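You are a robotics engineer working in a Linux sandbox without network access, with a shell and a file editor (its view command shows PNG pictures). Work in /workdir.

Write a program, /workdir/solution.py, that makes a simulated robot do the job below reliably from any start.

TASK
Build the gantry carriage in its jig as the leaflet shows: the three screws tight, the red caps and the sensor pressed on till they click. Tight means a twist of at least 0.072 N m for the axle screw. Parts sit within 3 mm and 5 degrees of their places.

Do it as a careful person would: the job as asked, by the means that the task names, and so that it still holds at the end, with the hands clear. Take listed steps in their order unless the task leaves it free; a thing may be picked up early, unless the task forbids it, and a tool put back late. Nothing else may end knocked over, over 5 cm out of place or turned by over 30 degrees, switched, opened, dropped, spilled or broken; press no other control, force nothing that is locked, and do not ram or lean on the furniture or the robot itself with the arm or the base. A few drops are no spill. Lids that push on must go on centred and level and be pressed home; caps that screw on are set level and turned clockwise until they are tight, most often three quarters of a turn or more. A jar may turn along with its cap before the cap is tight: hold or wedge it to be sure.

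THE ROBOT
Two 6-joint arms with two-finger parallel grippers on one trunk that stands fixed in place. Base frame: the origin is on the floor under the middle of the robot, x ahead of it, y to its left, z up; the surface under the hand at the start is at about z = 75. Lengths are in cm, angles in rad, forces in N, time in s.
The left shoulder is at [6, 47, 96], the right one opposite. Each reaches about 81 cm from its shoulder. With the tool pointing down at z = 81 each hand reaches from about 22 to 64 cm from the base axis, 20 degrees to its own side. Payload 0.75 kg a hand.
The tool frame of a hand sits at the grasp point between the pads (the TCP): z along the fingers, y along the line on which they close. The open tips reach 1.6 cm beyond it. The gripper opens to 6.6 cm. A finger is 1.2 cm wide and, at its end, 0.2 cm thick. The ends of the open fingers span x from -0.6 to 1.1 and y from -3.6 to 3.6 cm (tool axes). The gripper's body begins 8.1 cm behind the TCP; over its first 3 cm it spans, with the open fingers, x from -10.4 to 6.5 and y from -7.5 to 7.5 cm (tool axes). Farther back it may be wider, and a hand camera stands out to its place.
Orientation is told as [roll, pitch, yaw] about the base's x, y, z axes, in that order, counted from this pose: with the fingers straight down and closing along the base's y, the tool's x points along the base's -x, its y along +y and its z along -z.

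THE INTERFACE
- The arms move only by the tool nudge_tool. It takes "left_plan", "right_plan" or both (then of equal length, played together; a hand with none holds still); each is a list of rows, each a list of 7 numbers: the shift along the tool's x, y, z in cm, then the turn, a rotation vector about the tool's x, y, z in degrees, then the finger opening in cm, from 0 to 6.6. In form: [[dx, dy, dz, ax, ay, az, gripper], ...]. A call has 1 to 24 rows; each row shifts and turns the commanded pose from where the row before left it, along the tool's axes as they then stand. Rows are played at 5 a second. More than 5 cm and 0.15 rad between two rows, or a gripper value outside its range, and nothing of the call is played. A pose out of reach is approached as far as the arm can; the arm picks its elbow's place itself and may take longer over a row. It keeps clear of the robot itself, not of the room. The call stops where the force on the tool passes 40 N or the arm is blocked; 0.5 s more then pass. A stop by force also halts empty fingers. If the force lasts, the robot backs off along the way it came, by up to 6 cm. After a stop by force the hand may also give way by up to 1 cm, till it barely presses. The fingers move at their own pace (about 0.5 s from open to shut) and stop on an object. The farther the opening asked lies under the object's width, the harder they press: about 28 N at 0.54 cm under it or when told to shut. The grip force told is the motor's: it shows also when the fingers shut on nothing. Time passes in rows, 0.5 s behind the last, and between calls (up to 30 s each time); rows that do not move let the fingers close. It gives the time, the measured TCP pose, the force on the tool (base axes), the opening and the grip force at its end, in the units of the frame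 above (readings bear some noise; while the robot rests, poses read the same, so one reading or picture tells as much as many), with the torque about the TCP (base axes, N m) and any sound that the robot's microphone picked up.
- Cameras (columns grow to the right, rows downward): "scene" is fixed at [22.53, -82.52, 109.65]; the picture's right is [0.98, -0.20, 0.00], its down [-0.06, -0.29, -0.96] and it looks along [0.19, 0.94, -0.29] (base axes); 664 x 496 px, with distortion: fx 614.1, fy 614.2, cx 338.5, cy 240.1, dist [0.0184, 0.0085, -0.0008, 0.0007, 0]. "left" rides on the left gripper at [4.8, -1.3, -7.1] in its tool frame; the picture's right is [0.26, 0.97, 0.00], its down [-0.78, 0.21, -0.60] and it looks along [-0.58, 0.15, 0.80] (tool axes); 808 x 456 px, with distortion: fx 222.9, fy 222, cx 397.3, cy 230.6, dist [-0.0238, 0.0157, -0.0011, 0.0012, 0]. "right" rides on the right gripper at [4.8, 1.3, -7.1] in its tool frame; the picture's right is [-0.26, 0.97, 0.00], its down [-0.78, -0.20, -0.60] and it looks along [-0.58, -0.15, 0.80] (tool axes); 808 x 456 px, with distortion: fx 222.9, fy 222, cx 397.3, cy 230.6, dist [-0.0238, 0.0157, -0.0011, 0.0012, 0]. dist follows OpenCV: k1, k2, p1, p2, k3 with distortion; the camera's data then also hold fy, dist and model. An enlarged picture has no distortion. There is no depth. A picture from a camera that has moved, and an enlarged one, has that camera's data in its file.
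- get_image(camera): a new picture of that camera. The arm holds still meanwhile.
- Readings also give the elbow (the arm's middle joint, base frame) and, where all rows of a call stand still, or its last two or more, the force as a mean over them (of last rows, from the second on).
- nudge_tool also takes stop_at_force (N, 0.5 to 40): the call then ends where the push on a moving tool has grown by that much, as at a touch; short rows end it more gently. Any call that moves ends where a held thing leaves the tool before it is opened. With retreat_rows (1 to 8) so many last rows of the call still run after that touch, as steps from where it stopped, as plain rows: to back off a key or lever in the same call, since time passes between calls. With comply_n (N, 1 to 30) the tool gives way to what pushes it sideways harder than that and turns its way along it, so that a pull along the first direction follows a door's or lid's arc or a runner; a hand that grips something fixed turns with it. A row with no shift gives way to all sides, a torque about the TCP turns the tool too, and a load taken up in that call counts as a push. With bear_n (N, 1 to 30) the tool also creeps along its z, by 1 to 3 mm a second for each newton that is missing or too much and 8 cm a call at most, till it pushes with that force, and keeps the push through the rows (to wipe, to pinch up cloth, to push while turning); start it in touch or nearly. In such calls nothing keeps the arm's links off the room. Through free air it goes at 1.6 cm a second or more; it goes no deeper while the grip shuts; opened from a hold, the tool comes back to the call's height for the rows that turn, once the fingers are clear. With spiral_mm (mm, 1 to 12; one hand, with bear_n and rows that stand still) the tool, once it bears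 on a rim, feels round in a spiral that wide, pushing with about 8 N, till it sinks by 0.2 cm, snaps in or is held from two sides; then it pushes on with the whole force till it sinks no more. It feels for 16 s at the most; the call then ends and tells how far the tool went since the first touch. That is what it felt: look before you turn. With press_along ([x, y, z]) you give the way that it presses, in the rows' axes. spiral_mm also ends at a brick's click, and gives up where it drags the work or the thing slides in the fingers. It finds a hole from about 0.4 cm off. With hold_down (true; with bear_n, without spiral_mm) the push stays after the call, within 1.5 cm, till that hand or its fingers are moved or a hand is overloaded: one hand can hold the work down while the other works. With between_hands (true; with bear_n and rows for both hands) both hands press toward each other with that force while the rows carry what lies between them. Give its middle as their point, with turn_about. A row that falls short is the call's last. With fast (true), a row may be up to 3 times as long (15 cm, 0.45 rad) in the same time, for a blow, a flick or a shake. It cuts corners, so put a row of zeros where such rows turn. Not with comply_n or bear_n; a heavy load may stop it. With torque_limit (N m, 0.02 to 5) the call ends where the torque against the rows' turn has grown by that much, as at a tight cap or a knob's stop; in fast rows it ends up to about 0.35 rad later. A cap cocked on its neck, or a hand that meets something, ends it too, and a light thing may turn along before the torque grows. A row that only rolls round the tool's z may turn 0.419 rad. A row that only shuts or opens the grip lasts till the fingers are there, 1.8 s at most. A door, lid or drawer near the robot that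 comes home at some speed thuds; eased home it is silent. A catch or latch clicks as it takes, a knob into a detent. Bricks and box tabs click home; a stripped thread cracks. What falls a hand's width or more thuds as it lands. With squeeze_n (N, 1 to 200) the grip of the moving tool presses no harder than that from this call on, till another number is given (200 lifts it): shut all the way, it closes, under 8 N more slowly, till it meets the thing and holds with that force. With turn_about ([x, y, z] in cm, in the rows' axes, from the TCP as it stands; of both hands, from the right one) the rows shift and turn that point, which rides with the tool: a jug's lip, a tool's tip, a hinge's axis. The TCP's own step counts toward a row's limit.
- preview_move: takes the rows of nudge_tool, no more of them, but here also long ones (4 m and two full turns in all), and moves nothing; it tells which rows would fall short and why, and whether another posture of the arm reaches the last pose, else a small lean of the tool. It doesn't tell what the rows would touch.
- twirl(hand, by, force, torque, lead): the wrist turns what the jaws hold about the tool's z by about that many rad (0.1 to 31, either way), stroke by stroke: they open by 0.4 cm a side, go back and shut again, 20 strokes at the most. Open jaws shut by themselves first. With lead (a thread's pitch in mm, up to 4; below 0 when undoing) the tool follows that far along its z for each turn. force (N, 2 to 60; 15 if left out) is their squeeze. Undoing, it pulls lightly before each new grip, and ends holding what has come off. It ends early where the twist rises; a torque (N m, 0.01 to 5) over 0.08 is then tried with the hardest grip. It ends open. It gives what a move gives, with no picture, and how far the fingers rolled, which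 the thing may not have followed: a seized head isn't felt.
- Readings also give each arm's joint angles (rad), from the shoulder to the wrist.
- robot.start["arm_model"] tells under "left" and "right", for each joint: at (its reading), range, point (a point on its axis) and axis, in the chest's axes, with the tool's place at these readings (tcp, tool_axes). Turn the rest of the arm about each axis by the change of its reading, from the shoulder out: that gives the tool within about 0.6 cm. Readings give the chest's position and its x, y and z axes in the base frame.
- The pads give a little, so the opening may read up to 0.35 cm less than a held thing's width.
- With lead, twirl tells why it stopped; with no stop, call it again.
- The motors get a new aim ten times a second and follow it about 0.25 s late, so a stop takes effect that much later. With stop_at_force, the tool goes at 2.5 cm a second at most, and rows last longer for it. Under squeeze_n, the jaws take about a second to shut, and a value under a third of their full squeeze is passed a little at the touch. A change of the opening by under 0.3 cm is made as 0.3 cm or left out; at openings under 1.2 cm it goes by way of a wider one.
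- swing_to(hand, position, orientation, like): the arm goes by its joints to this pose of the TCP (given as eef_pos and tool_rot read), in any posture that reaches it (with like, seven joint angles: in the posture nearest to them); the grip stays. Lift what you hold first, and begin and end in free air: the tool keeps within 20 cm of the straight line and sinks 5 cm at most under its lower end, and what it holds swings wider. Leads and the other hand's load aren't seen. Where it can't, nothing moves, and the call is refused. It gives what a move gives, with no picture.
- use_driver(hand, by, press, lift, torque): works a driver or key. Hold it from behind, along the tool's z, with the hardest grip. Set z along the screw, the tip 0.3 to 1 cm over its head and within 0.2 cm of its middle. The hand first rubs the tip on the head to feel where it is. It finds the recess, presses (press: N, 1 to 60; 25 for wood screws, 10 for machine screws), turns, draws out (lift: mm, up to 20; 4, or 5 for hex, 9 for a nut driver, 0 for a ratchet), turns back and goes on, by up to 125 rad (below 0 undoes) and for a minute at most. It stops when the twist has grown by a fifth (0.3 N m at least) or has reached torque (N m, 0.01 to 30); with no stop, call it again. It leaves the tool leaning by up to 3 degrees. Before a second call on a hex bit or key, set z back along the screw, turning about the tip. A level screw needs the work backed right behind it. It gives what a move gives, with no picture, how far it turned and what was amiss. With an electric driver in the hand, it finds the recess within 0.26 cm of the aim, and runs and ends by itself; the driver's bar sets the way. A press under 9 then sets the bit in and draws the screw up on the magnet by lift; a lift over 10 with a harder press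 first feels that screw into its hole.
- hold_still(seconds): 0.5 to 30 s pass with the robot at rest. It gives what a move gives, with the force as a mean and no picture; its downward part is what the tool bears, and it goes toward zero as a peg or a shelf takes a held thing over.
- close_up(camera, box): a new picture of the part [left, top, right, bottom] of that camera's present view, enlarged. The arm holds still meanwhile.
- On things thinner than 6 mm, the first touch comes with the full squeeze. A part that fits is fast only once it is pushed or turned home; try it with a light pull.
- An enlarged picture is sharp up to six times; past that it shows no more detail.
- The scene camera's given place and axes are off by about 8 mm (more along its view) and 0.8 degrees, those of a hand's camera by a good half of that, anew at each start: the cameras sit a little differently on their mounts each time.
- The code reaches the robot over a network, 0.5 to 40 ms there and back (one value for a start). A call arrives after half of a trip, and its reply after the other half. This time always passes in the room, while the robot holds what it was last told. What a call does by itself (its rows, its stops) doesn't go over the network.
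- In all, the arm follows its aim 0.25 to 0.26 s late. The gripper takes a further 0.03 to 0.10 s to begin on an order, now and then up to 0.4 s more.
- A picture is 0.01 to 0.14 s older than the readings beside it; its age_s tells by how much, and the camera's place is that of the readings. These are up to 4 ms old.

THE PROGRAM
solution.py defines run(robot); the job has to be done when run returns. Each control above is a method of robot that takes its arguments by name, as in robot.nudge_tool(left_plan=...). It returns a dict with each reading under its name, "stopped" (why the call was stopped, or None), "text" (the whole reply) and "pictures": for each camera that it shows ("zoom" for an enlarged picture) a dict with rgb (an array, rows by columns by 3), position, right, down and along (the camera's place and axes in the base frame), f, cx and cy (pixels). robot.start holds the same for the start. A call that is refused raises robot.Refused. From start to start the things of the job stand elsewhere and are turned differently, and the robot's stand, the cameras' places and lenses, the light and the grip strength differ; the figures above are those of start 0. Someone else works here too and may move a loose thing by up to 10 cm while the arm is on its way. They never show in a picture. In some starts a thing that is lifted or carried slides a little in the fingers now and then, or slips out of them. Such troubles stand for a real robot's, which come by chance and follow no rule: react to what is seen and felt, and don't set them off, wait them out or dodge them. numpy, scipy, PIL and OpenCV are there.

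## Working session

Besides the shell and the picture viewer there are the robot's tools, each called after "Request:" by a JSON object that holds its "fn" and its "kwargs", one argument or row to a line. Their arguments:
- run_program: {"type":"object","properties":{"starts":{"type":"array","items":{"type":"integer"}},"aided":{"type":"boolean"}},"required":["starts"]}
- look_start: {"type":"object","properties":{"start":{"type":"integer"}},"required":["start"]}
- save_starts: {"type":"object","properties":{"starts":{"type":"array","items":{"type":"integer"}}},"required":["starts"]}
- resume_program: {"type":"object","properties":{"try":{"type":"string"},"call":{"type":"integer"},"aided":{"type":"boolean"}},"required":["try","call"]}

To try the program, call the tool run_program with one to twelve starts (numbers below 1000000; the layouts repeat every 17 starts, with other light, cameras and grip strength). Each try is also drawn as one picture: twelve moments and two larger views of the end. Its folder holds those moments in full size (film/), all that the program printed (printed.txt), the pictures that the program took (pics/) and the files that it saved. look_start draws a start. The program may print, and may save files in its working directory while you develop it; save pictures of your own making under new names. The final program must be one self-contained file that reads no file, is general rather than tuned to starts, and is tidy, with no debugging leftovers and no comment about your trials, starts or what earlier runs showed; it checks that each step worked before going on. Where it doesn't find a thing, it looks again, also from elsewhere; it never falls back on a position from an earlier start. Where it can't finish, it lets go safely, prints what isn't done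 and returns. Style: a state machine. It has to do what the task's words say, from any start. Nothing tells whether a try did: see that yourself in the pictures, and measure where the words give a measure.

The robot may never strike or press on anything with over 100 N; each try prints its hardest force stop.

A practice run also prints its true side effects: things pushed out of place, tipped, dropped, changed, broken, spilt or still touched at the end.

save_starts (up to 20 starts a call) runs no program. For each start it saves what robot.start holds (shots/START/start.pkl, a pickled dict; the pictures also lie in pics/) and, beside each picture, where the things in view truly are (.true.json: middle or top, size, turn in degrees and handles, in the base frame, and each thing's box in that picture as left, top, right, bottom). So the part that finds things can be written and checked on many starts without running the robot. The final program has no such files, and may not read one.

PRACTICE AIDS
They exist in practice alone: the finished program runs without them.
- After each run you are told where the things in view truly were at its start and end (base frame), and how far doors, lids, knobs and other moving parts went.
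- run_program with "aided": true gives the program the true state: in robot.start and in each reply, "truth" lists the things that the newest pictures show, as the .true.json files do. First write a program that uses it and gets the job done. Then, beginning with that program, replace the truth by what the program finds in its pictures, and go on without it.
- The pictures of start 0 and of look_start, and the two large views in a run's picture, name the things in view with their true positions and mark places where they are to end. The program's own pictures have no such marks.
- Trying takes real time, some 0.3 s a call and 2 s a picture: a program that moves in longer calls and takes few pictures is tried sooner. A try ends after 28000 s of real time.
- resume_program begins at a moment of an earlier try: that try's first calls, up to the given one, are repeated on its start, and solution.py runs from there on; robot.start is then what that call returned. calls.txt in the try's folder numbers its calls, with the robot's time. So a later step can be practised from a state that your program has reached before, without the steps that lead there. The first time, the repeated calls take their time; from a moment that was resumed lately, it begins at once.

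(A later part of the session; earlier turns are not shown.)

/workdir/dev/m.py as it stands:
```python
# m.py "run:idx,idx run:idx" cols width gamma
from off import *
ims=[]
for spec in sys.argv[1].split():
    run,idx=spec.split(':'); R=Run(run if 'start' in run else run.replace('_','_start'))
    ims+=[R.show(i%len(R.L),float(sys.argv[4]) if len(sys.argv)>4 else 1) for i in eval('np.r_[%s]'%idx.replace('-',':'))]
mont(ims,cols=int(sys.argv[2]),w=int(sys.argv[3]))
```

```bash
cd /workdir; cat dev/src/50_calibration.py dev/src/60_bench.py dev/src/65_room.py
```

```text
# ------------------------------------------------------------------------------------ calibration

def spot_jig(picture, level):
    """The jig's match in a picture that shows the whole of its purple plate, or None."""
    red, green, blue = np.moveaxis(picture.rgb + 4, 2, 0)
    purple = cv2.morphologyEx(((blue > 1.35 * green) & (red > 1.1 * green)).astype(np.uint8), cv2.MORPH_CLOSE, np.ones((5, 5)))
    for outline in sorted(cv2.findContours(purple, cv2.RETR_EXTERNAL, cv2.CHAIN_APPROX_NONE)[0], key=len)[::-1][:6]:
        centre, size, angle = cv2.minAreaRect(picture.on_level(outline[:, 0], level + BASE_TOP)[:, :2].astype(np.float32))
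        if abs(np.sort(size) - (11, 13)).max() < 2:
            guesses = shift([*centre, level]) @ turn(2, deg(angle + np.arange(4) * 90))
            match = picture.best_match(JIG, guesses, spread(4, 1.5), screens=picture.screens(), reach=10)
            if match.score > 0.7:
                return match
    return None


class Calibration:
    """Finds the joint offsets, the sag and the camera mounts that make all sightings of the jig agree."""
    READING_NOISE = spread(0.1, 0.05)

    def __init__(self, hands):
        self.hands, self.sightings = hands, []
        self.jig = self.first_jig = None

    def add(self, picture, match, of_jig=True):
        """Notes a match of the jig, or else of the hand's own fingers."""
        covariance = match.covariance + np.diag((self.READING_NOISE * (1 if of_jig else 0.3)) ** 2)
        self.sightings.append((picture.hand, picture.joints, picture.hand.arm.load(picture.joints), of_jig,
                               invert(match.pose) @ picture.camera, invert(np.linalg.cholesky(covariance))))
        if of_jig and self.jig is None:
            self.jig = self.first_jig = shift([*origin(match.pose)[:2], BENCH_TOP]) @ turn(2, heading(match.pose[:3, 0]))

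    def count(self, hand, of_jig):
        return sum(sighting[0] is hand and sighting[3] == of_jig for sighting in self.sightings)

    def solve(self):
        groups = [[np.array(column) for column in zip(*(s[1:] for s in self.sightings if s[0] is hand))]
                  for hand in self.hands]
        scale = np.r_[Hand.CALIBRATION_SPREAD, Hand.CALIBRATION_SPREAD, spread((0.05, 0.05, 10), (10, 10, 0.15))]

        def misfits(unknowns):
            *calibrations, move = np.split(unknowns * scale, [18, 36])
            result = [unknowns]
            for hand, calibration, group in zip(self.hands, calibrations, groups):
                if group:
                    joints, loads, of_jig, cameras, weights = group
                    tools = hand.arm.pose(joints + calibration[:6] + calibration[6:12] * loads)
                    things = np.where(of_jig[:, None, None], self.first_jig @ from_twist(move), tools)
                    errors = to_twist(cameras @ invert(tools @ hand.mount(calibration)) @ things)
                    result.append((weights @ errors[..., None]).ravel())
            return np.concatenate(result)

        start = np.r_[self.hands[0].calibration, self.hands[1].calibration, np.zeros(6)] / scale
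        fit = least_squares(misfits, start, loss='soft_l1', f_scale=2.5)
        self.hands[0].calibration, self.hands[1].calibration, move = np.split(fit.x * scale, [18, 36])
        self.jig = self.first_jig @ shift(move[3:]) @ turn(2, move[2])
        return fit.fun[len(scale):]


# ------------------------------------------------------------------------------------------ bench

class Carving:
    """Finds what else stands on the bench. A cell is free if the mat shows through it, or two unlike backgrounds do."""
    CORNER, COUNT = np.array([18.0, -62.0]), (66, 124, 23)
    MAT, PALE, WOOD, OTHER = 1, 2, 4, 8

    def __init__(self, level):
        self.cells = np.moveaxis(np.indices(self.COUNT), 0, -1) + np.r_[self.CORNER + 0.5, level + 0.3]
        self.shown = np.zeros(self.COUNT, np.uint8)
        self.views = np.zeros(self.COUNT, int)

    def add(self, picture, known):
        """Notes what shows through each cell, leaving out the mask of the known things."""
        red, blue = np.moveaxis(picture.tint, 2, 0)
        telling = ~known & ~picture.silhouette(picture.screens(), 20)
        bright = telling & (picture.rgb[..., 1] > 95)
        state = (self.OTHER * telling).astype(np.uint8)
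        for code, mask, size in ((self.PALE, bright & (np.hypot(red, blue) < 0.15), 5),
                                 (self.WOOD, bright & (abs(red - 0.25) < 0.17) & (abs(blue + 0.45) < 0.2), 5),
                                 (self.MAT, picture.strangeness < 1, 3)):
            state[cv2.erode(mask.astype(np.uint8), np.ones((size, size))) > 0] = code
        undecided = self.shown & self.MAT == 0
        pixels = picture.pixels(self.cells[undecided])
        ahead = apply(invert(picture.camera), self.cells[undecided])[:, 2] > 3
        columns, rows = np.clip(pixels.round(), 0, picture.size - 1).astype(int).T
        seen = state[rows, columns] * (picture.contains(pixels) & ahead)
        self.shown[undecided] |= seen
        self.views[undecided] += seen > 0

    def heights(self, things):
        """How high it may be on each square of the bench, apart from the places of these known things."""
        explained = np.zeros(self.COUNT[:2], bool)
        for shape, pose in things:
            planes = ConvexHull(apply(pose, shape.points)[:, :2]).equations
            explained |= (self.cells[:, :, 0, :2] @ planes[:, :2].T + planes[:, 2]).max(2) < 1.3
        bare = self.shown[:, :, 0] & self.MAT > 0
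        outline = cv2.convexHull(np.argwhere(bare)[:, ::-1].astype(np.int32))
        on_mat = cv2.erode(cv2.fillConvexPoly(np.zeros(bare.shape, np.uint8), outline, 1), np.ones((3, 3)))
        standing = np.maximum.accumulate(on_mat > 0, 0) & ~bare & ~explained & (self.views[:, :, 0] >= 2)
        unlike = self.shown & (self.PALE | self.WOOD) == self.PALE | self.WOOD
        solid = (self.shown & self.MAT == 0) & ~unlike & (self.views >= 2)
        heights = np.full(bare.shape, 2.0)
        for layer in range(2, self.COUNT[2]):
            heights[solid[:, :, layer] & (layer - heights < np.where(heights > 5, 7, 2))] = layer + 1
        standing = ndimage.binary_opening(standing, np.ones((2, 2)))
        rows = np.indices(bare.shape)[0]
        behind_front = rows - np.maximum.accumulate(rows * ~standing, 0)
        wooden = ndimage.binary_dilation(standing & (self.shown[:, :, 0] & self.WOOD > 0), iterations=2)
        return standing * np.where(wooden, heights, np.minimum(heights, 1.5 + 1.5 * behind_front))  # the leaflet leans back


class Bench:
    """What is known of the bench: the jig and its fittings, the parts and the room that other things take up."""

    def __init__(self, jig):
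        self.jig, self.level = jig, origin(jig)[2]
        self.fittings = {shape: jig @ place for shape, place in JIG_FITTINGS}
        self.parts = []
        self.carving = Carving(self.level)
        self.jig_slide = np.eye(4)  # how the last scan saw the jig displaced

    def loose(self, kind=None):
        """The loose parts, the surest first."""
        return sorted((part for part in self.parts if not part.fitted and kind in (None, part.kind)),
                      key=lambda part: -part.credit)

    def things(self, without=None, jig_slide=np.eye(4)):
        return [(JIG, jig_slide @ self.jig), *self.fittings.items()] + [
            (part.kind.shape, jig_slide @ part.pose if part.fitted else part.pose)
            for part in self.parts if part is not without]

    def screens(self, picture, without=None):
        """The things that may hide the edges of another."""
        return picture.screens() + [(shape, pose, 0.03) for shape, pose in self.things() if shape is not without]

    @staticmethod
    def in_plain_view(eye, point):
        return norm(eye - point) < 46 and angle_between(eye - point, UP) < deg(52)

    def follow(self, picture):
        """Puts the known things where this picture shows them, and forgets those that are gone."""
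        eye = origin(picture.camera)
        self.jig_slide = shift(picture.slide_onto(JIG, self.jig, 1.0)[0])
        for shape, place in JIG_FITTINGS:
            if shape in self.fittings:
                slide, inside, _ = picture.slide_onto(shape, self.jig @ place, 1.2)
                self.fittings[shape] = shift(slide) @ self.jig @ place
                if inside > 0.6:
                    del self.fittings[shape]
        covered = picture.own_fingers | picture.silhouette([(JIG, self.jig_slide @ self.jig), *self.fittings.items()])
        for part in self.loose():
            rim = picture.pixels(part.middle + circle(0.7 * part.kind.radius + 0.3, 0, corners=12))
            if (self.in_plain_view(eye, part.middle) and picture.contains(rim).all()
                    and not picture.sample(covered, rim[None]).any()):
                slide, inside, around = picture.slide_onto(part.kind.shape, part.pose, 1.2)
                if inside > 0.96:
                    self.parts.remove(part)
                elif around > 0.45:
                    part.pose = shift(slide) @ part.pose

    def scan(self, hand):
        """Takes a picture with an empty hand, follows the known things and identifies the new ones."""
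        picture = hand.look()
        self.follow(picture)
        known = picture.silhouette(self.things(jig_slide=self.jig_slide), 2)
        for outline, colour in picture.blobs(self.level + 0.5, known):
            centre, size, angle = cv2.minAreaRect(outline[:, :2].astype(np.float32))
            place = np.r_[centre, self.level]
            taken = any(norm((part.middle - place)[:2]) < part.kind.radius + 0.2 for part in self.loose())
            kinds = [kind for kind in KINDS if colour in (kind.colour, 'grey') and min(size) > kind.radius - 1
                     and 0.5 * kind.radius < max(size) < 2.6 * kind.radius + 2]
            if kinds and not taken and self.in_plain_view(origin(picture.camera), place):
                self.identify(hand, kinds, place, deg(angle))
        self.carving.add(picture, picture.silhouette(self.things(jig_slide=self.jig_slide), 4))

    def identify(self, hand, kinds, place, yaw):
        """Tries these kinds of part on an enlarged picture of a place. One that fits must lie free on the mat."""
        picture = hand.zoom(place + lathe([(max(kind.radius for kind in kinds) + 1, z) for z in (0, 2)]))
        unknown = ~picture.silhouette(self.things(jig_slide=self.jig_slide) + picture.screens())
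        for kind in kinds:
            guesses = kind.guesses(place, yaw)
            if picture.colour_name(unknown & picture.silhouette([(kind.shape, guess) for guess in guesses])) != kind.colour:
                continue
            match = self.locate(picture, kind, guesses, 1.0)
            around = picture.slide_onto(kind.shape, match.pose, 0)[2]
            found = Part(kind, kind.settled(match.pose, self.level), credit=match.score * around)
            colour = picture.colour_name(picture.silhouette([(kind.shape, match.pose)]) & (picture.own_fingers == 0))
            print('    identify %s %.2f %.2f' % (kind.name, match.score, around), found.middle, colour)  # DEV
            if match.score > kind.least_score and around > 0.4 and colour == kind.colour:
                self.parts = [part for part in self.parts if part.fitted or norm(part.middle - found.middle) > 0.9]
                self.parts.append(found)
                return

    def locate(self, picture, kind, guesses, doubt, part=None):
        """The best match of a part that lies on the bench, within so many cm of one of the guesses."""
        others = [(shape, pose, 0.1) for shape, pose in self.things(part, self.jig_slide)
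                  if not (kind is SCREW and shape is SCREW_SHAPE)]
        if kind is SCREW:
            return self.locate_screw(picture, guesses, others)
        if kind is SENSOR:
            slides = [picture.slide_onto(kind.shape, guess, doubt, glossy=True) for guess in guesses]
            best = np.argmax([around - 2 * inside for _, inside, around in slides])
            pivot = shift(apply(guesses[best], kind.middle))
            guesses = shift(slides[best][0]) @ pivot @ turn(2, deg([0, -7, 7])) @ invert(pivot) @ guesses[best]
            doubt = 0.15
        pivot = shift(apply(guesses[0], kind.middle))
        pixels = picture.focal[0] / norm(origin(pivot) - origin(picture.camera))
        sigma = spread((0.1, 0.1, 0.1 if kind.folds == ROUND else 15), (doubt, doubt, 0.15))
        screens = picture.screens() + [other for other in others if other[0] in self.fittings]
        return picture.best_match(kind.shape, guesses, sigma, screens=screens, pivot=pivot,
                                  reach=int(np.clip(0.1 * kind.radius * pixels, 4, 20)), slide=int(doubt * pixels))

    @staticmethod
    def locate_screw(picture, guesses, others):
        """Finds a screw by its shading. From close by, its edges then tell how far away it is."""
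        match = picture.match_screw(guesses, picture.screens() + others)
        sight = apply(match.pose, SCREW.middle) - origin(picture.camera)
        if norm(sight) < 18:
            exact = picture.best_match(SCREW_SHAPE, shift(np.outer((0, -0.03, 0.03), sight)) @ match.pose,
                                       spread((0.1, 0.1, 5), (0.4, 0.4, 0.25)), screens=picture.screens(0.08),
                                       pivot=shift(apply(match.pose, SCREW.middle)), reach=8)
            print('    edges %.2f' % exact.score, 10 * (origin(exact.pose) - origin(match.pose)))  # DEV
            if exact.score > 0.6:
                return Match(exact.pose, max(match.score, exact.score))
        return match


# ------------------------------------------------------------------------------------------- room

def cloud(points, beside, below):
    """Points with the room that each needs sideways and underneath."""
    return np.c_[points, np.full((len(points), 2), (beside, below))]


def lattice(*spans):
    return np.array(list(itertools.product(*(np.linspace(a, b, 2 + int((b - a) / 2.6)) for a, b in spans))))


def gripper_cloud(hand, opening, tight=False):
    """The surface of a hand's fingers, body and camera in its tool frame, with the usual or the least margins."""
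    layers = []
    for depth in (0, 0.3, 0.7, 1.2, 1.8, 2.5, 3.3, 4.2, 5.2, 6.3, 7.5, 8.7):
        corners = finger_section(depth, opening)
        finger = np.vstack([corners, (corners[:2] + corners[2:]) / 2])
        layers.append(cloud(np.vstack([finger, finger * [1, -1, 1]]), min(0.12 + 0.1 * depth, 0.7),
                            min(0.15 * depth - 0.05, 0.7)))
    camera = apply(hand.nominal_mount, lattice((-1.1, 1.1), (-1.1, 1.1), (-2.2, 0.3)))
    rail, tail = lattice((-2.6, 2.5), (-7.5, 7.5), (-10, -8.1)), lattice((-10.4, -5), (-2.2, 2.2), (-13, -9.6))
    surface = np.vstack(layers + [cloud(np.vstack([camera, rail, tail]), 0.7, 0.8), cloud(np.outer((-14, -17, -20), UP), 4, 4)])
    if tight:
        surface[:, 3:] -= np.clip(0.75 * surface[:, 3:], 0, 0.6)
    return surface


class Relief:
    """The room between the things: for every height, the distance to the nearest thing that stands higher."""
    CORNER, CELL = np.array([-4.0, -62.0]), 0.25
    FAR_SIDE = 34  # beyond this the other arm is parked

    def __init__(self, bench, without=None, to_come=()):
        self.level = bench.level
        x, y = np.meshgrid(np.arange(self.CORNER[0], Carving.CORNER[0]), np.arange(-61.5, 62), indexing='ij')
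        robot = np.where((abs(abs(y) - 47) < 12) & (x < 14), 22.0, 10.5)
        heights = np.kron(np.vstack([robot, bench.carving.heights(bench.things())]), np.ones((4, 4)))
        solids = [apply(pose, solid) for shape, pose in (*bench.things(without), *to_come) for solid in shape.solids]
        known = np.zeros_like(heights)
        for solid in sorted(solids, key=lambda solid: solid[:, 2].max()):
            corners = 16 * ((solid[:, :2] - self.CORNER) / self.CELL - 0.5)
            cv2.fillConvexPoly(known, cv2.convexHull(corners[:, ::-1].round().astype(np.int32)),
                               round(solid[:, 2].max() - self.level, 1), cv2.LINE_8, 4)
        heights = np.maximum(heights, known)
        self.heights = np.unique(heights)
        self.distances = np.full((len(self.heights) + 1,) + heights.shape, -3, np.float32)
        for distances, height in zip(self.distances[1:], self.heights):
            outside, inside = (cv2.distanceTransform(side.astype(np.uint8), cv2.DIST_L2, 5)
                               for side in (heights <= height, heights > height))
            distances[:] = outside - np.clip(inside - 1, 0, 3)

    def distance(self, points):
        i, j = (np.clip((points[..., k] - self.CORNER[k]) / self.CELL, 0, self.distances.shape[k + 1] - 1).astype(int)
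                for k in (0, 1))
        return self.CELL * self.distances[np.searchsorted(self.heights, points[..., 2] - self.level), i, j]

    def room(self, hand, postures, surface, slack=0.0):
        """How much farther the hand and its forearm could go sideways in each posture; below 0 they may touch."""
        _, _, elbow, wrist, _, _, tool = hand.arm.frames(postures)
        forearm = np.stack([(1 - k) * origin(wrist) + k * origin(elbow) for k in (0.2, 0.4, 0.6)], -2)
        points = np.concatenate([apply(tool, surface[:, :3]), forearm], -2)
        beside, below = np.vstack([surface[:, 3:], np.full((3, 2), 5.0)]).T[:, None] + np.reshape(slack, (-1, 1))
        points[..., 2] -= below
        return (np.minimum(self.distance(points), self.FAR_SIDE + hand.side * points[..., 1]) - beside).min(-1)

    def route(self, hand, target, surface):
        """A short and low way to a posture that keeps clear of everything, and the stride to take it with."""
        ends = np.array([hand.posture, target])
        least = min(0, *self.room(hand, ends, surface)) - 0.13

        def corners(postures):
            return apply(hand.arm.pose(postures), np.array([TIP, [-10, 0, -8]]))

        def free(starts, stops, count):
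            path = np.linspace(starts, stops, count + 2)[1:-1].reshape(-1, 6)
            from_ends = norm(corners(path)[:, None] - corners(ends), axis=3).max(2).min(1)
            room = self.room(hand, path, surface, np.clip(0.3 * from_ends - 0.5, 0, slack))
            return (room.reshape(count, -1) >= least).all(0)

        sideways = np.vstack([np.zeros(3), circle(7, 0, corners=8), circle(16, 0, corners=8)])
        offsets = (sideways + np.outer((0, 2.5, 5, 9, 14, 20, 26), UP)[:, None]).reshape(-1, 3)
        for slack, stride in ((1.6, 3.5), (0.5, 1.2)):
            exits = [np.clip(hand.arm.solve(shift(offsets) @ hand.arm.pose(end)), hand.arm.LOWEST, hand.arm.HIGHEST)
                     for end in ends]
            exits = [near[np.isfinite(near).all(1)] for near in exits]
            first, second = (near[free(end, near, 16)] for end, near in zip(ends, exits))
            ways = np.stack(np.broadcast_arrays(ends[0], first[:, None], second, ends[1]), 2).reshape(-1, 4, 6)
            ways = ways[norm(np.diff(corners(ways)[:, :, 0], axis=1), axis=2).sum(1).argsort()]
            for batch in np.split(ways, range(20, len(ways), 200)):
                for count in (1, 4, 12):
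                    batch = batch[free(batch[:, 1], batch[:, 2], count)]
                for way in batch:
                    if free(way[1], way[2], 80):
                        return way[1:], stride
        raise Trouble(f'the {hand.name} hand has no free way')
```

```bash
cd /workdir; cat dev/src/70_plan.py dev/src/75_wrench.py dev/src/80_survey.py; cat dev/build.py dev/rs dev/dbg.py
```

```text
# --------------------------------------------------------------------------------------- planning

GAP = 0.9  # how much wider than a part the fingers open
HOVER = 3.0
BRUSH = 0.45  # how much room may be lacking where there is no other way
RELAY_COST = 6.0
DRAG_COST = 10.0
AWKWARD = 9.0  # the cost from which on a part is hard to pick


class Purpose(Enum):
    FIT = auto()
    RELAY = auto()
    DRAG = auto()


@dataclass
class Move:
    """One carrying of a part: by which hand and grasp, from which pose to which."""
    hand: Hand
    part: Part
    grasp: Grasp
    source: np.ndarray
    target: np.ndarray
    purpose: Purpose
    cost: float


def grasp_costs(hand, relief, kind, pose, rise=HOVER, precise=False, tight=False):
    """What speaks against holding a part at this pose, for each of its symmetries and grasps."""
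    tools = pose @ kind.symmetries[:, None] @ np.array([grasp.pose for grasp in kind.grasps])
    costs = np.full(tools.shape[:2], np.inf)
    widths = np.array([grasp.width for grasp in kind.grasps])
    for width in np.unique(widths):
        rolls = tools[..., 2, 1] * (1 if width > 0 else 0.3)  # shut fingers need not be level
        chosen = (widths == width) & (abs(rolls) < 0.52) & (tools[..., 2, 2] < -0.57)
        tool = tools[chosen]
        postures = hand.arm.solve(tool)
        cost = np.maximum(hand.arm.strain(postures), hand.arm.strain(hand.arm.solve(lifted(tool, rise))))
        cost += 0.4 * (angle_between(tool[:, :3, 2], -UP) / deg(30)) ** 2 + 30 * rolls[chosen] ** 2
        cost += np.clip(norm((origin(tool) - hand.arm.shoulder)[:, :2], axis=1) / 15 - 3.3, 0, None) ** 2
        sight = apply(tool, TIP) - origin(tool @ hand.nominal_mount)
        cost += (0.8 if precise else 0.2) * (angle_between(sight, -UP) / deg(30)) ** 2
        reached = np.isfinite(cost)
        if reached.any():
            room = relief.room(hand, postures[reached], gripper_cloud(hand, width + GAP, tight))
            cost[reached] += np.where(room < -BRUSH * tight, np.inf, 3 * np.clip(1 - room / 1.1, 0, 1) ** 2 - 25 * room * (room < 0))
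        costs[chosen] = np.where(reached, cost, np.inf)
    return costs + [grasp.cost for grasp in kind.grasps]


def pressing_grasp(hands, relief, kind, seat):
    """The hand, the opening and the tool's pose in the part's frame with which to press a part into its seat."""
    opening = {CAP: 0.0, SENSOR: 1.7}.get(kind, 1.25)
    grasps = [grasp for lean in LEANS
              for grasp in pinches(2 * kind.middle, opening - GAP, 0, [lean], offsets=[-0.35 * np.sign(lean)])]
    costs = np.array([grasp_costs(hand, relief, replace(kind, grasps=grasps), lifted(seat, 0.2)) for hand in hands])
    costs += np.abs(LEANS) / 8
    if not np.isfinite(costs.min()):
        raise Trouble(f'no hand has room to press the {kind.name}')
    h, symmetry, g = np.unravel_index(costs.argmin(), costs.shape)
    return hands[h], opening, kind.symmetries[symmetry] @ grasps[g].pose


def free_places(relief, kind, count=10):
    """Places on the bench, well apart, where there is room to set a part down."""
    places = lattice((26, 50), (-36, 36), (relief.level + 0.2,) * 2)[::2]
    merit = np.minimum(relief.distance(places) - kind.radius, 5) - 0.02 * abs(places[:, 1])
    merit[relief.distance(places) < kind.radius + 1.5] = -np.inf
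    for _ in range(count):
        if np.isfinite(merit.max()):
            place = places[merit.argmax()]
            merit[norm(places - place, axis=1) < 7] = -np.inf
            yield place - 0.2 * UP


def picking_costs(hands, relief, part, kind, tight=False):
    """What speaks against picking a part with each hand, symmetry and grasp of a kind. Failed attitudes count too."""
    costs = np.array([grasp_costs(hand, relief, kind, part.pose, tight=tight) for hand in hands])
    tools = part.pose @ kind.symmetries[:, None] @ np.array([grasp.pose for grasp in kind.grasps])
    return costs + sum(2.5 * np.exp(-3 * ((tools - failed)[..., :3, :3] ** 2).sum((2, 3))) for failed in part.failed_grasps)


def plan_move(hands, relief, part, seat, lead_in, relays):
    """The first move of the cheapest way to bring a part to its seat, if allowed by way of other places."""
    kind = part.kind

    def costs_at(pose, rise=HOVER, precise=False):
        return np.array([grasp_costs(hand, relief, kind, pose, rise, precise) for hand in hands])

    poses, costs, rest = [seat], [costs_at(seat, lead_in + 1.5, True)], np.zeros(1)
    if relays:
        for place, tip in itertools.product(free_places(relief, kind), kind.rests):
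            for yaw in np.arange(0, 360, 30) if tip else np.arange(0, 360 / kind.folds, 20):
                poses.append(kind.lying(place, deg(yaw), tip))
                costs.append(costs_at(poses[-1]))
        rest = np.r_[0, np.full(len(poses) - 1, np.inf)]
    least = np.array(costs).min(2)
    for _ in range(2 * relays):
        onward = (least + rest[:, None, None]).min(0)
        rest[1:] = RELAY_COST + (least[1:] + onward).min((1, 2))
    picking = picking_costs(hands, relief, part, kind)
    totals = picking.min(1) + least + rest[:, None, None]
    node, h, g = np.unravel_index(totals.argmin(), totals.shape)
    return Move(hands[h], part, kind.grasps[g], part.pose @ kind.symmetries[picking[h, :, g].argmin()],
                poses[node] @ kind.symmetries[costs[node][h, :, g].argmin()], Purpose.RELAY if node else Purpose.FIT, totals.min())


def rough_grasps(part):
    """Grasps across a part from all sides, with the fingertips just off the mat. Those that meet it squarely are best."""
    if part.kind is PLATE:
        return PLATE.grasps
    points, grasps = apply(part.pose, part.kind.shape.points), []
    offsets = 0.32 * np.array(list(itertools.product((-1, 0, 1), (-1, 0, 1), (0,))))
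    for angle in deg(np.arange(0, 360, 15)):
        side = turn(2, heading(part.pose[:3, 1]) + angle)
        low, high = np.percentile(apply(invert(side), points), (0, 100), axis=0)
        width = np.ceil(5 * (high - low)[1] - 0.1) / 5
        tips = fingers(width + GAP, 0.02).points - TIP
        askew = 3 * np.sin(2 * angle) ** 2 + np.sin(angle) ** 2 if len(part.kind.tips) > 1 else 0
        for pitch, roll in itertools.product(deg(np.arange(-54, 55, 3)), (-1, 0, 1)):
            attitude = pointing(0, pitch, roll * min(0.4 / width, 0.2))
            place = np.r_[(low + high)[:2] / 2 + (0.25 * np.sin(pitch), 0), low[2] + 0.1 - (tips @ attitude[2, :3]).min()]
            poses = invert(part.pose) @ side @ shift(place + offsets) @ attitude @ shift(-TIP)
            grasps += [Grasp(pose, width, askew + 4 * norm(offset), rough=True) for pose, offset in zip(poses, offsets)]
    return grasps


def plan_clearing(hands, relief, part):
    """The cheapest move that takes a part from an awkward place to one where it is easy to pick."""
    kind = replace(part.kind, folds=1, grasps=rough_grasps(part))
    picking = picking_costs(hands, relief, part, kind, tight=True)[:, 0]
    best = picking.min(0).argsort()[:20]
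    kind.grasps, picking = [kind.grasps[g] for g in best], picking[:, best]
    moves = [Move(hands[0], part, kind.grasps[0], part.pose, part.pose, Purpose.RELAY, np.inf)]
    for place, yaw in itertools.product(free_places(relief, part.kind), deg(np.arange(0, 360, 30))):
        target = shift(place * (1, 1, 0)) @ turn(2, yaw) @ shift(part.middle * (-1, -1, 0)) @ part.pose
        totals = picking + [grasp_costs(hand, relief, kind, target, tight=True)[0] for hand in hands]
        if totals.min() < min(move.cost for move in moves):
            h, g = np.unravel_index(totals.argmin(), totals.shape)
            onward = min(grasp_costs(hand, relief, part.kind, target).min() for hand in hands)
            moves.append(Move(hands[h], part, kind.grasps[g], part.pose, target, Purpose.RELAY, totals.min() + onward))
    return min(moves, key=lambda move: move.cost)


def dragging_grasps(hand, part, direction):
    """Ways to set the shut fingertips on the mat behind a part, or on top of a wheel."""
    points = apply(part.pose, part.kind.shape.points)
    if part.kind is WHEEL:
        contact = np.r_[(part.middle + 0.75 * direction)[:2], points[:, 2].max()]
    else:
        contact = np.r_[(part.middle + (((points - part.middle) @ direction).min() - 0.8) * direction)[:2], points[:, 2].min()]
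    swings, leans, spins = deg(np.mgrid[-48:49:4, 0:55:3, 0:360:8]).reshape(3, -1)
    attitudes = pointing(heading(contact - hand.arm.shoulder) + swings, leans) @ turn(2, spins)
    lowest = apply(attitudes, fingers(0, 0.02).points - TIP)[..., 2].min(1)
    tools = shift(contact + np.outer(0.1 - lowest, UP)) @ attitudes @ shift(-TIP)
    edgewise = (attitudes[:, :3, 0] @ direction) ** 2 * (part.kind is not WHEEL)
    return [Grasp(pose, -GAP, 2 * cost, rough=True) for pose, cost in zip(invert(part.pose) @ tools, edgewise)]


def plan_dragging(hands, relief, part):
    """The cheapest way to drag a part that cannot be gripped where it lies towards a place where it can."""
    moves = [Move(hands[0], part, None, part.pose, part.pose, Purpose.DRAG, np.inf)]
    upright, foot = part.kind if len(part.kind.tips) == 1 else CAP, np.r_[part.middle[:2], relief.level]
    for hand, direction in itertools.product(hands, circle(1, 0, corners=16)):
        kind = replace(part.kind, folds=1, grasps=dragging_grasps(hand, part, direction))
        costs = picking_costs([hand], relief, part, kind, tight=True)[0, 0]
        best = costs.argsort()[:200]
        kind.grasps, costs = [kind.grasps[g] for g in best], costs[best]
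        for length in range(1, 7):
            target, place = shift(length * direction) @ part.pose, foot + length * direction
            costs = np.maximum(costs, grasp_costs(hand, relief, kind, target, tight=True)[0])
            if relief.distance(place + 0.2 * UP) < part.kind.radius or not np.isfinite(costs.min()):
                break
            onward = min(grasp_costs(other, relief, upright, shift(place), tight=True).min() for other in hands)
            moves.append(Move(hand, part, kind.grasps[costs.argmin()], part.pose, target, Purpose.DRAG,
                              DRAG_COST + costs.min() + min(onward, 30 - length) + (length - 4.5) ** 2 / 3))
    return min(moves, key=lambda move: move.cost)


def driving_attitude(hand, relief, head):
    """The heading of the upright driver over a screw's head with which the hand is most at ease."""
    attitudes = turn(2, heading(head - hand.arm.shoulder) + deg(np.arange(-60, -9, 5)))
    postures = np.array([hand.arm.solve(moved_to(attitudes, head + height * UP) @ DRIVER.grasps[0].pose) for height in (-1, 3)])
    costs = hand.arm.strain(postures).max(0)
    reached = np.isfinite(costs)
    if not reached.any():
        raise Trouble('the driver does not reach the screw')
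    costs[reached] += 10 * np.clip(1 - relief.room(hand, postures[0, reached], gripper_cloud(hand, DRIVER.grasps[0].width)), 0, None)
    print('    attitude', np.arange(-60, -9, 5)[costs.argmin()], costs.min(), np.degrees(postures[0, costs.argmin()]))  # DEV
    return attitudes[costs.argmin()]


def plan_freeing(hands, relief, part):
    """Carries a part from an awkward place if that can be done, else drags it."""
    move = plan_clearing(hands, relief, part)
    return move if move.cost < 2 * DRAG_COST else min(move, plan_dragging(hands, relief, part), key=lambda move: move.cost)


# --------------------------------------------------------------------------------- turning screws

TIGHT = 0.072  # N m
THREAD_PITCH, SCREW_TRAVEL, HEAD_HEIGHT = 0.08, 0.5, 0.48


class Wrench:
    """A hand that stands over a screw and turns it by rolling its wrist. Heights count from the top of the plate."""
    OPENING, ROLL_STEP = 1.6, 0.1
    AXIS = np.array([0.15, 0.0, TIP[2]])  # where the screw's axis passes between the fingertips

    def __init__(self, hands, relief, hole):
        """Takes the most upright stance over the hole that leaves room for long strokes."""
        stances = []
        for hand, lean in itertools.product(hands, deg(np.arange(0, 25, 1.5))):
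            tool = moved_to(pointing(heading(hole - hand.arm.shoulder), lean), hole + 0.15 * UP) @ shift(-TIP[2] * UP)
            postures = np.tile(hand.arm.solve(tool), (55, 1))
            postures[:, 5] = hand.arm.sign * self.ROLL_STEP * np.arange(-27, 28)
            strain = hand.arm.strain(postures[27])
            if np.isfinite(strain + hand.arm.strain(hand.arm.solve(lifted(tool, 3.0)))):
                runs, count = ndimage.label(relief.room(hand, postures, gripper_cloud(hand, self.OPENING), -0.1) > -0.3)
                stances += [(strain + 25 * lean + 60 / run.sum(), hand, postures[run])
                            for run in (runs == k for k in range(1, count + 1)) if run.sum() > 9]
        if not stances:
            raise Trouble('no hand has room to turn the screw')
        _, self.hand, postures = min(stances, key=lambda stance: stance[0])
        self.attitudes = moved_to(self.hand.arm.pose(postures), np.zeros(3))
        self.hole, self.drags = hole, []

    def tool(self, attitude, height, point=AXIS):
        return moved_to(attitude, self.hole + height * UP) @ shift(-point)

    def overlook(self, height, share):
        """A pose so high over the screw, at this share of a stroke."""
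        return self.tool(self.attitudes[int(share * len(self.attitudes))], height)

    def wind_back(self, tool):
        """Rolls the free hand to where a stroke begins, and notes what its wrist's own friction takes."""
        hand = self.hand
        angle = hand.arm.sign * (hand.arm.solve(tool)[5] - hand.posture[5])
        if hand.spin(angle):
            hand.anchor(0.5)
        elif abs(angle) > 0.2:
            self.drags.append(np.sign(angle) * hand.twist)

    def pinch_stroke(self, gap):
        """Turns the head, which is still so far from its seat, between the fingertips.

        Returns the angle, and whether the screw was felt to reach its seat.
        """
        hand, span = self.hand, self.ROLL_STEP * (len(self.attitudes) - 1)
        lowest = apply(self.attitudes, fingers(0.8, 0.02).points - self.AXIS)[..., 2].min()
        tool = self.tool(self.attitudes[0], max(gap - 0.15, 0) + 0.03 - lowest)
        hand.grip = self.OPENING
        self.wind_back(tool)
        hand.settle(lifted(tool, max(-hand.miss(tool, self.AXIS)[5] - 0.5, 0)), self.AXIS, 0.25, 1.0, tries=2, push=0)
        hand.settle(tool, self.AXIS, across=0.15, height=0.08, push=0)
        hand.set_fingers(0.0)
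        print('    pinch gap %.2f' % gap, 10 * hand.miss(tool, self.AXIS)[3:], hand.opening, '%.1f' % span)  # DEV
        start, stopped = hand.joints[5], 'the head was missed'
        if 0.6 < hand.opening < 1.0:
            hand.bear(-1.5 * UP)
            stopped = hand.spin(span, **(dict(torque_limit=TIGHT / 2) if gap < 0.15 else {}))
        angle = abs(hand.joints[5] - start)
        print('      twist %.2f angle %.1f' % (hand.twist, angle), hand.opening, 10 * (apply(hand.pose, self.AXIS) - apply(tool, self.AXIS)))  # DEV
        hand.grip = self.OPENING
        hand.rest()
        if stopped:
            hand.anchor(0.6)
        return angle, 'torque' in stopped


# ----------------------------------------------------------------------------------------- survey

SURVEY_HEIGHT = BENCH_TOP + 26
WORK_MIDDLE = np.array([42.0, 0.0, BENCH_TOP])
# A view is given by the swing of the lean away from the arm's line, that lean and the hand's spin, in degrees.
JIG_VIEWS = ((0, 20, 0), (30, 25, -70), (-30, 25, 70), (0, 35, 150))
BENCH_VIEWS = (((34, 38), (0, 0, 0)), ((58, 38), (0, 20, 0)), ((40, 26), (0, 10, 60)), ((30, 10), (0, 15, 0)),
               ((46, 6), (0, 20, 0)), ((58, 8), (0, 30, 0)), ((56, 22), (0, 30, -60)), ((68, 20), (0, 25, 90)),
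               ((66, 36), (0, 12, 90)), ((64, -2), (0, 32, 90)), ((40, 24), (0, 0, 90)), ((26, 30), (0, 0, 90)))


def overlooking(hand, point, height, view):
    """A posture at this height of the tool, with the point in the camera's free view."""
    swing, lean, spin = deg(view)
    attitude = pointing(heading(point - hand.arm.shoulder) + hand.side * swing, lean) @ turn(2, hand.side * spin)
    sight, eye = apply(attitude, [-0.12, 0, 1]), origin(attitude @ hand.mount())
    return hand.arm.solve(moved_to(attitude, point - eye - sight * (point[2] - height - eye[2]) / sight[2]))


def parked(hand):
    return hand.arm.solve(shift([29, 45 * hand.side, SURVEY_HEIGHT + 2]) @ pointing(0))


def glide(hand, posture):
    """Goes to a posture above everything on the bench and comes to rest; tells whether it is in reach."""
    if not np.isfinite(hand.arm.strain(posture)):
        return False
    hand.follow([posture])
    hand.rest()
    return True


def sight_fingers(hand, calibration):
    """Finds the hand's own fingers, first in the whole picture and then in an enlarged one."""
    hand.set_fingers(4.0)
    shape, picture = fingers(hand.opening), hand.look()
    rough = picture.best_match(shape, picture.tool @ shift(np.outer(np.linspace(-1.2, 1.2, 7), UP)), spread(0.7, 0.5),
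                               slide=35, reach=6)
    picture = hand.zoom(apply(rough.pose, fingers(4.0, 2.5).points))
    match = picture.best_match(shape, rough.pose @ shift(np.outer((-0.3, 0, 0.3), UP)), spread(0.7, 0.4), slide=30, reach=20)
    if match.score > 0.85:
        calibration.add(picture, match, of_jig=False)


def calibrate(hands):
    """Calibrates both hands and returns the jig's pose."""
    calibration = Calibration(hands)
    for hand in hands:
        hand.anchor(max(SURVEY_HEIGHT + 1 - origin(hand.pose)[2], 0))
        glide(hand, parked(hand))
    for hand in hands:
        for place, view in BENCH_VIEWS:
            sight_fingers(hand, calibration)
            if calibration.count(hand, of_jig=False):
                break
            glide(hand, overlooking(hand, np.r_[place[0], place[1] * hand.side, BENCH_TOP], SURVEY_HEIGHT, view))
        hand.grip = 0.0
        for attempt, view in enumerate(2 * JIG_VIEWS):
            middle = WORK_MIDDLE + [0, 4 * attempt * hand.side, 0] if calibration.jig is None else origin(calibration.jig)
            if glide(hand, overlooking(hand, middle, SURVEY_HEIGHT, view)):
                picture = hand.look() if calibration.jig is None else hand.zoom(middle + lathe([(13, 0), (13, 4)]))
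                if match := spot_jig(picture, BENCH_TOP):
                    calibration.add(picture, match)
            if calibration.count(hand, of_jig=True) >= len(JIG_VIEWS):
                break
        glide(hand, parked(hand))
        if calibration.count(hand, of_jig=True) < 2 or not calibration.count(hand, of_jig=False):
            raise Trouble(f'the {hand.name} hand could not be calibrated on the jig')
    calibration.solve()
    return calibration


def survey(hands, bench, offset=(0, 0), near=None):
    """Scans the whole bench, or only what lies near a point. The hands begin and end parked."""
    for hand in hands:
        hand.grip = 0.0
        for place, view in BENCH_VIEWS:
            point = np.r_[np.add(place, offset) * (1, hand.side), bench.level]
            if (near is None or norm(point - near) < 20) and glide(hand, overlooking(hand, point, SURVEY_HEIGHT, view)):
                bench.scan(hand)
        glide(hand, parked(hand))


import glob,sys
s=''.join(open(f).read() for f in sorted(glob.glob('/workdir/dev/src/*.py'))).rstrip()+'\n'
open('/workdir/dev/sol.py','w').write(s)
if 'final' in sys.argv:
    open('/workdir/solution.py','w').write(''.join(l for l in s.splitlines(True) if not l.rstrip().endswith('# DEV')))
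#!/bin/bash
# rs RUN CALL 'until-expression' 'statement run first'
cd /workdir; python3 dev/build.py
if [ "$1" = 0 ]; then R=None; else R="('$1',$2)"; fi
cat > solution.py <<EOT
import sys; sys.path.insert(0,'/workdir/dev')
from dbg import *
def pre(A): ${4:-pass}
def run(robot): drive(robot,$R,until=lambda A:${3:-False},pre=pre)
EOT
# development helpers (not part of the final program)
import os,sys,pickle,time,io,copy,traceback,zlib,builtins; sys.path.insert(0,'/workdir/dev')
import sol
from sol import *
np.set_printoptions(precision=2,suppress=True,linewidth=220)
LOG=[]; TEXT=[]; LIVE=[]; T0=time.time()
def log(*a):
    f=io.StringIO(); builtins.print(*a,file=f); TEXT.append(f.getvalue()); LIVE and LIVE[0].write(f.getvalue())
sol.print=log
_init=Picture.__init__
def init(self,hand,data):
    _init(self,hand,data)
    if data is not hand.lens:
        d=dict(data); os.makedirs('img',exist_ok=True); cv2.imwrite('img/%d.jpg'%len(LOG),d['rgb'],[cv2.IMWRITE_JPEG_QUALITY,98,cv2.IMWRITE_JPEG_SAMPLING_FACTOR,cv2.IMWRITE_JPEG_SAMPLING_FACTOR_444]); d['rgb']=None
        self.index=len(LOG); LOG.append(dict(hand=hand.name,joints=hand.joints,opening=hand.opening,data=d,cal=hand.calibration,fits=[],time=hand.reply['time_s']))
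        log('      pic #%d'%self.index)
Picture.__init__=init
NAMES={id(s):k.name for k in (*KINDS,DRIVER) for s in (k.shape,k.close_shape)}; NAMES[id(JIG)]='jig'
def note(self,name,m):
    if hasattr(self,'index'): LOG[self.index]['fits'].append((name,m.pose,m.score))
    return m
_match=Picture.match; _ms=Picture.match_screw
Picture.match=lambda self,shape,*a,**k: note(self,NAMES.get(id(shape),'fingers'),_match(self,shape,*a,**k))
Picture.match_screw=lambda self,*a,**k: note(self,'axle screw',_ms(self,*a,**k))
FR=[]; WALL=[]; TRUTH=[]; LIMIT=[900]
_learn=Friction.learn; _follow=Hand.follow
def follow(self,postures,push=None,stride=3.5):
    before=self.joints; aim0=self.aim; _follow(self,postures,push,stride)
    FR.append(dict(hand=self.name,before=before,aim0=aim0,after=self.joints,aim=self.aim,push=push,want=postures[-1]-self.correction(self.joints),prev=postures[-2]-self.correction(self.joints) if len(postures)>1 else before,load=self.arm.load(self.joints),time=self.reply['time_s'],force=self.force))
Hand.follow=follow
SC=[0]
def SCENE(A,name,pose,half=42):
    if not SC[0]: return
    s=A.robot.start['pictures'].get('scene') or SC[1]; p=origin(pose)-np.array(s['position']); x=p@s['right']/(p@s['along'])*s['f']+s['cx']; y=p@s['down']/(p@s['along'])*s['f']+s['cy']
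    r=A.robot.close_up(camera='scene',box=[int(max(x-half*1.33,0)),int(max(y-half,0)),int(min(x+half*1.33,663)),int(min(y+half,495))])['pictures']['zoom']
    n='sc%02d%s'%(SC[0],name); SC[0]+=1; cv2.imwrite(n+'.png',r['rgb'][:,:,::-1]); pickle.dump({k:v for k,v in r.items() if k!='rgb'},open(n+'.pkl','wb')); log('      scene',n)
sol.SCENE=SCENE
class Proxy:
    def __init__(s,robot,calls=0): s.robot=robot; s.calls=calls; s.start=robot.start; s.Refused=robot.Refused; s.time=0
    def __getattr__(s,name):
        def f(**k):
            if time.time()-T0>LIMIT[0]: raise RuntimeError('watchdog')
            s.calls+=1; t0=time.time(); r=getattr(s.robot,name)(**k); WALL.append((s.calls,name,r.get('time_s',s.time)-s.time,time.time()-t0)); s.time=r.get('time_s',s.time)
            if r.get('truth') and r.get('pictures'): t=r['truth']; TRUTH.append((len(LOG),s.calls,t['things'] if isinstance(t,dict) else t))
            odd=[l for l in r['text'].splitlines() if not l.startswith(('time_s','left_','right_','chest ','left joints','right joints','stops so far','stopped in'))] if name in('nudge_tool','swing_to','hold_still') else []
            if odd or r['stopped']: log('      !!',s.calls,(r['stopped'] or '')[:70],odd)
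            return r
        return f
class P(pickle.Pickler):
    def persistent_id(s,o):
        if isinstance(o,Proxy): return 'robot'
        if isinstance(o,Kind): return 'K'+o.name
        if isinstance(o,Shape) and o in dict(JIG_FITTINGS): return 'F%d'%list(dict(JIG_FITTINGS)).index(o)
        if isinstance(o,State): return 'S'+o.name
class U(pickle.Unpickler):
    def persistent_load(s,i): return s.proxy if i=='robot' else JIG_FITTINGS[int(i[1])][0] if i[0]=='F' else State[i[1:]] if i[0]=='S' else next(k for k in (*KINDS,DRIVER) if k.name==i[1:])
def dump(A):
    for h in A.hands: h.reply={k:v for k,v in h.reply.items() if k!='pictures'}; h.lens['rgb']=np.zeros_like(h.lens['rgb'])
    c=A.bench.carving; cells=c.cells; c.cells=None
    f=io.BytesIO(); P(f).dump(A); c.cells=cells; return zlib.compress(f.getvalue(),1)
def load(run,call,proxy=None):
    u=U(io.BytesIO(zlib.decompress(pickle.load(open(f'/workdir/runs/{run}/marks.pkl','rb'))[call]))); u.proxy=proxy; A=u.load()
    A.bench.carving.cells=Carving(A.bench.level).cells
    S={x.name:x for x in leaflet()}; A.steps=list(S.values())[list(S).index(A.steps[0].name):] if A.steps else []; A.step=A.step and S[A.step.name]
    class R0: start=pickle.load(open(f'/workdir/runs/{run}/data.pkl','rb'))['start']
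    F=Assembly(R0)
    if 'hand' not in vars(A) and A.move: A.hand,A.part=A.move.hand,A.move.part
    for h in A.hands:
        if h.friction.state.shape!=Friction().state.shape: h.friction=Friction()
    for new,old in ((F,A),*zip(F.hands,A.hands)):
        for k,v in vars(new).items():
            if not hasattr(old,k): setattr(old,k,v)
    return A
def drive(robot,resume=None,until=lambda A:False,extra=None,pre=None):
    LIVE.append(open('log.txt','w',buffering=1))
    R=Proxy(robot,resume[-1] if resume else 0); marks={}; A=load(*resume[:2],R) if resume else Assembly(R)
    if resume and len(resume)>2:
        for h in A.hands: h.read(robot.start); h.aim=h.resting_aim()
    if resume:
        for h in A.hands: h.reply['time_s']=0
    SC.append(pickle.load(open(f'/workdir/runs/{resume[0]}/data.pkl','rb'))['start']['pictures']['scene'] if resume else None); robot.start.setdefault('pictures',{})
    if pre: pre(A)
    try:
        while A.state is not State.DONE and not until(A):
            if A.bench: marks[R.calls]=dump(A)
            log(A.state.name,'call',R.calls,'t',R.time,'w',round(time.time()-T0),A.step.name if A.step and A.state.name in('PLAN','TAKE_STANCE','AIM_DRIVER') else '')
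            A.advance()
        if extra: marks[R.calls]=dump(A); log('EXTRA call',R.calls); extra(A)
    except Trouble as e: log('TROUBLE',e)
    except Exception: log(traceback.format_exc()[-900:])
    finally:
        pickle.dump(marks,open('marks.pkl','wb')); pickle.dump(FR,open('fr.pkl','wb')); pickle.dump(WALL,open('wall.pkl','wb'))
        start=dict(robot.start)
        if resume: start=pickle.load(open(f'/workdir/runs/{resume[0]}/data.pkl','rb'))['start']
        pickle.dump(dict(pics=LOG,start=start,truth=TRUTH,**(dict(parts=[(p.kind.name,p.pose) for p in A.bench.parts],jig=A.bench.jig,heights=A.bench.carving.heights(A.bench.things())) if A.bench else dict(jig=None))),open('data.pkl','wb'))
        print('left',len(A.steps),A.state.name,'calls',R.calls,'cpu',round(time.process_time()),'wall',round(time.time()-T0),'recov',sum(t.startswith('RECOVER') for t in TEXT),'|',TEXT[-1].strip()[-150:])
```

View /workdir/start0/pics/000_scene.png

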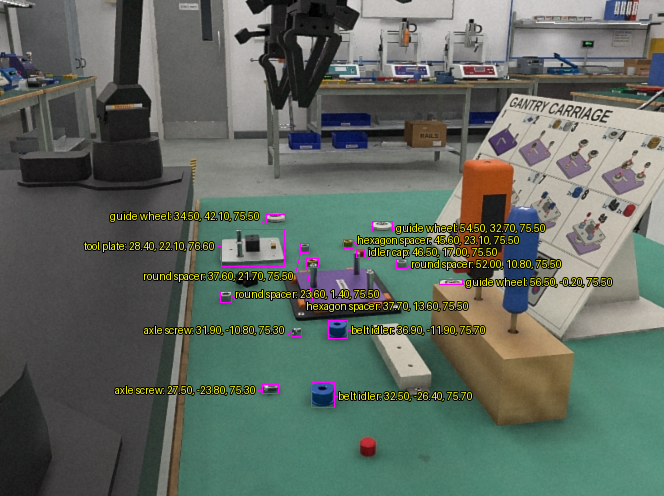

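```bash
cd /workdir/dev; python3 m.py "060_160:6,7" 2 800 1; ls; sed -n 1,40p ../runs/060_start160/log.txt | cut -c1-200
```

```text
__pycache__
an1.py
an2.py
an3.py
an4.py
an5.py
an6.py
bench.py
benches.pkl
bn.py
build.py
calib0.py
dbg.py
ed.py
edge.py
fix.py
geo.py
geo2.py
geo3.py
geo4.py
geo5.py
geo6.py
img
kin.py
lg
m.py
m1.txt
m2.txt
mock.py
mont.py
off.py
p.py
p1.py
p10.py
p11.py
p12.py
p13.py
p14.py
p2.py
p3.py
p4.py
p5.py
p6.py
p7.py
p8.py
p9.py
plotq.py
reb.py
rect.py
rs
sc.py
sol.py
src
src_bak_0500
src_bak_051
src_bak_053
src_bak_057
st.py
st2.py
t1.py
t10.py
t11.py
t12.py
t13.py
t14.py
t15.py
t16.py
t17.py
t18.py
t19.py
t2.py
t20.py
t21.py
t22.py
t23.py
t24.py
t25.py
t3.py
t30.py
t31.py
t32.py
t33.py
t34.py
t35.py
t36.py
t37.py
t38.py
t39.py
t4.py
t40.py
t41.py
t42.py
t43.py
t44.py
t45.py
t5.py
t50.py
t51.py
t52.py
t53.py
t54.py
t55.py
t56.py
t57.py
t6.py
t7.py
t8.py
t9.py
topdown.py
u1.py
u2.py
u3.py
u4.py
u5.py
u6.py
u7.py
u8.py
v1.py
v2.py
v3.py
v4.py
why.py
x0.pkl
x1.py
x2.py
x3.py
x4.py
PREPARE call 0 t 0 w 0 
      pic #0
      pic #1
      pic #2
      pic #3
      pic #4
      pic #5
      pic #6
      pic #7
      pic #8
      pic #9
      pic #10
      pic #11
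      pic #12
      pic #13
    identify belt idler 0.78 1.00 [27.79 10.47 75.54] blue
      pic #14
    identify tool plate 0.92 1.00 [34.78 22.59 76.39] grey
      pic #15
    identify round spacer 0.58 -0.00 [39.44 35.5  75.34] grey
    identify guide wheel 0.89 0.99 [39.44 35.49 75.39] grey
      pic #16
      pic #17
    identify guide wheel 0.79 1.00 [52.13 24.11 75.39] grey
      pic #18
    identify hexagon spacer 0.97 0.99 [52.59 13.59 75.34] yellow
      pic #19
    identify round spacer 0.86 1.00 [56.08 29.62 75.34] grey
      pic #20
    identify round spacer 0.85 0.99 [56.64 34.37 75.34] grey
      pic #21
      pic #22
    identify round spacer 0.86 1.00 [48.59 35.37 75.34] grey
      pic #23
    identify idler cap 1.00 0.92 [23.29  3.85 75.39] red
      pic #24
      pic #25
    identify round spacer 0.05 0.59 [41.41 34.55 75.34] grey
    identify axle screw 0.90 0.55 [41.43 34.85 75.23] grey
      pic #26
```

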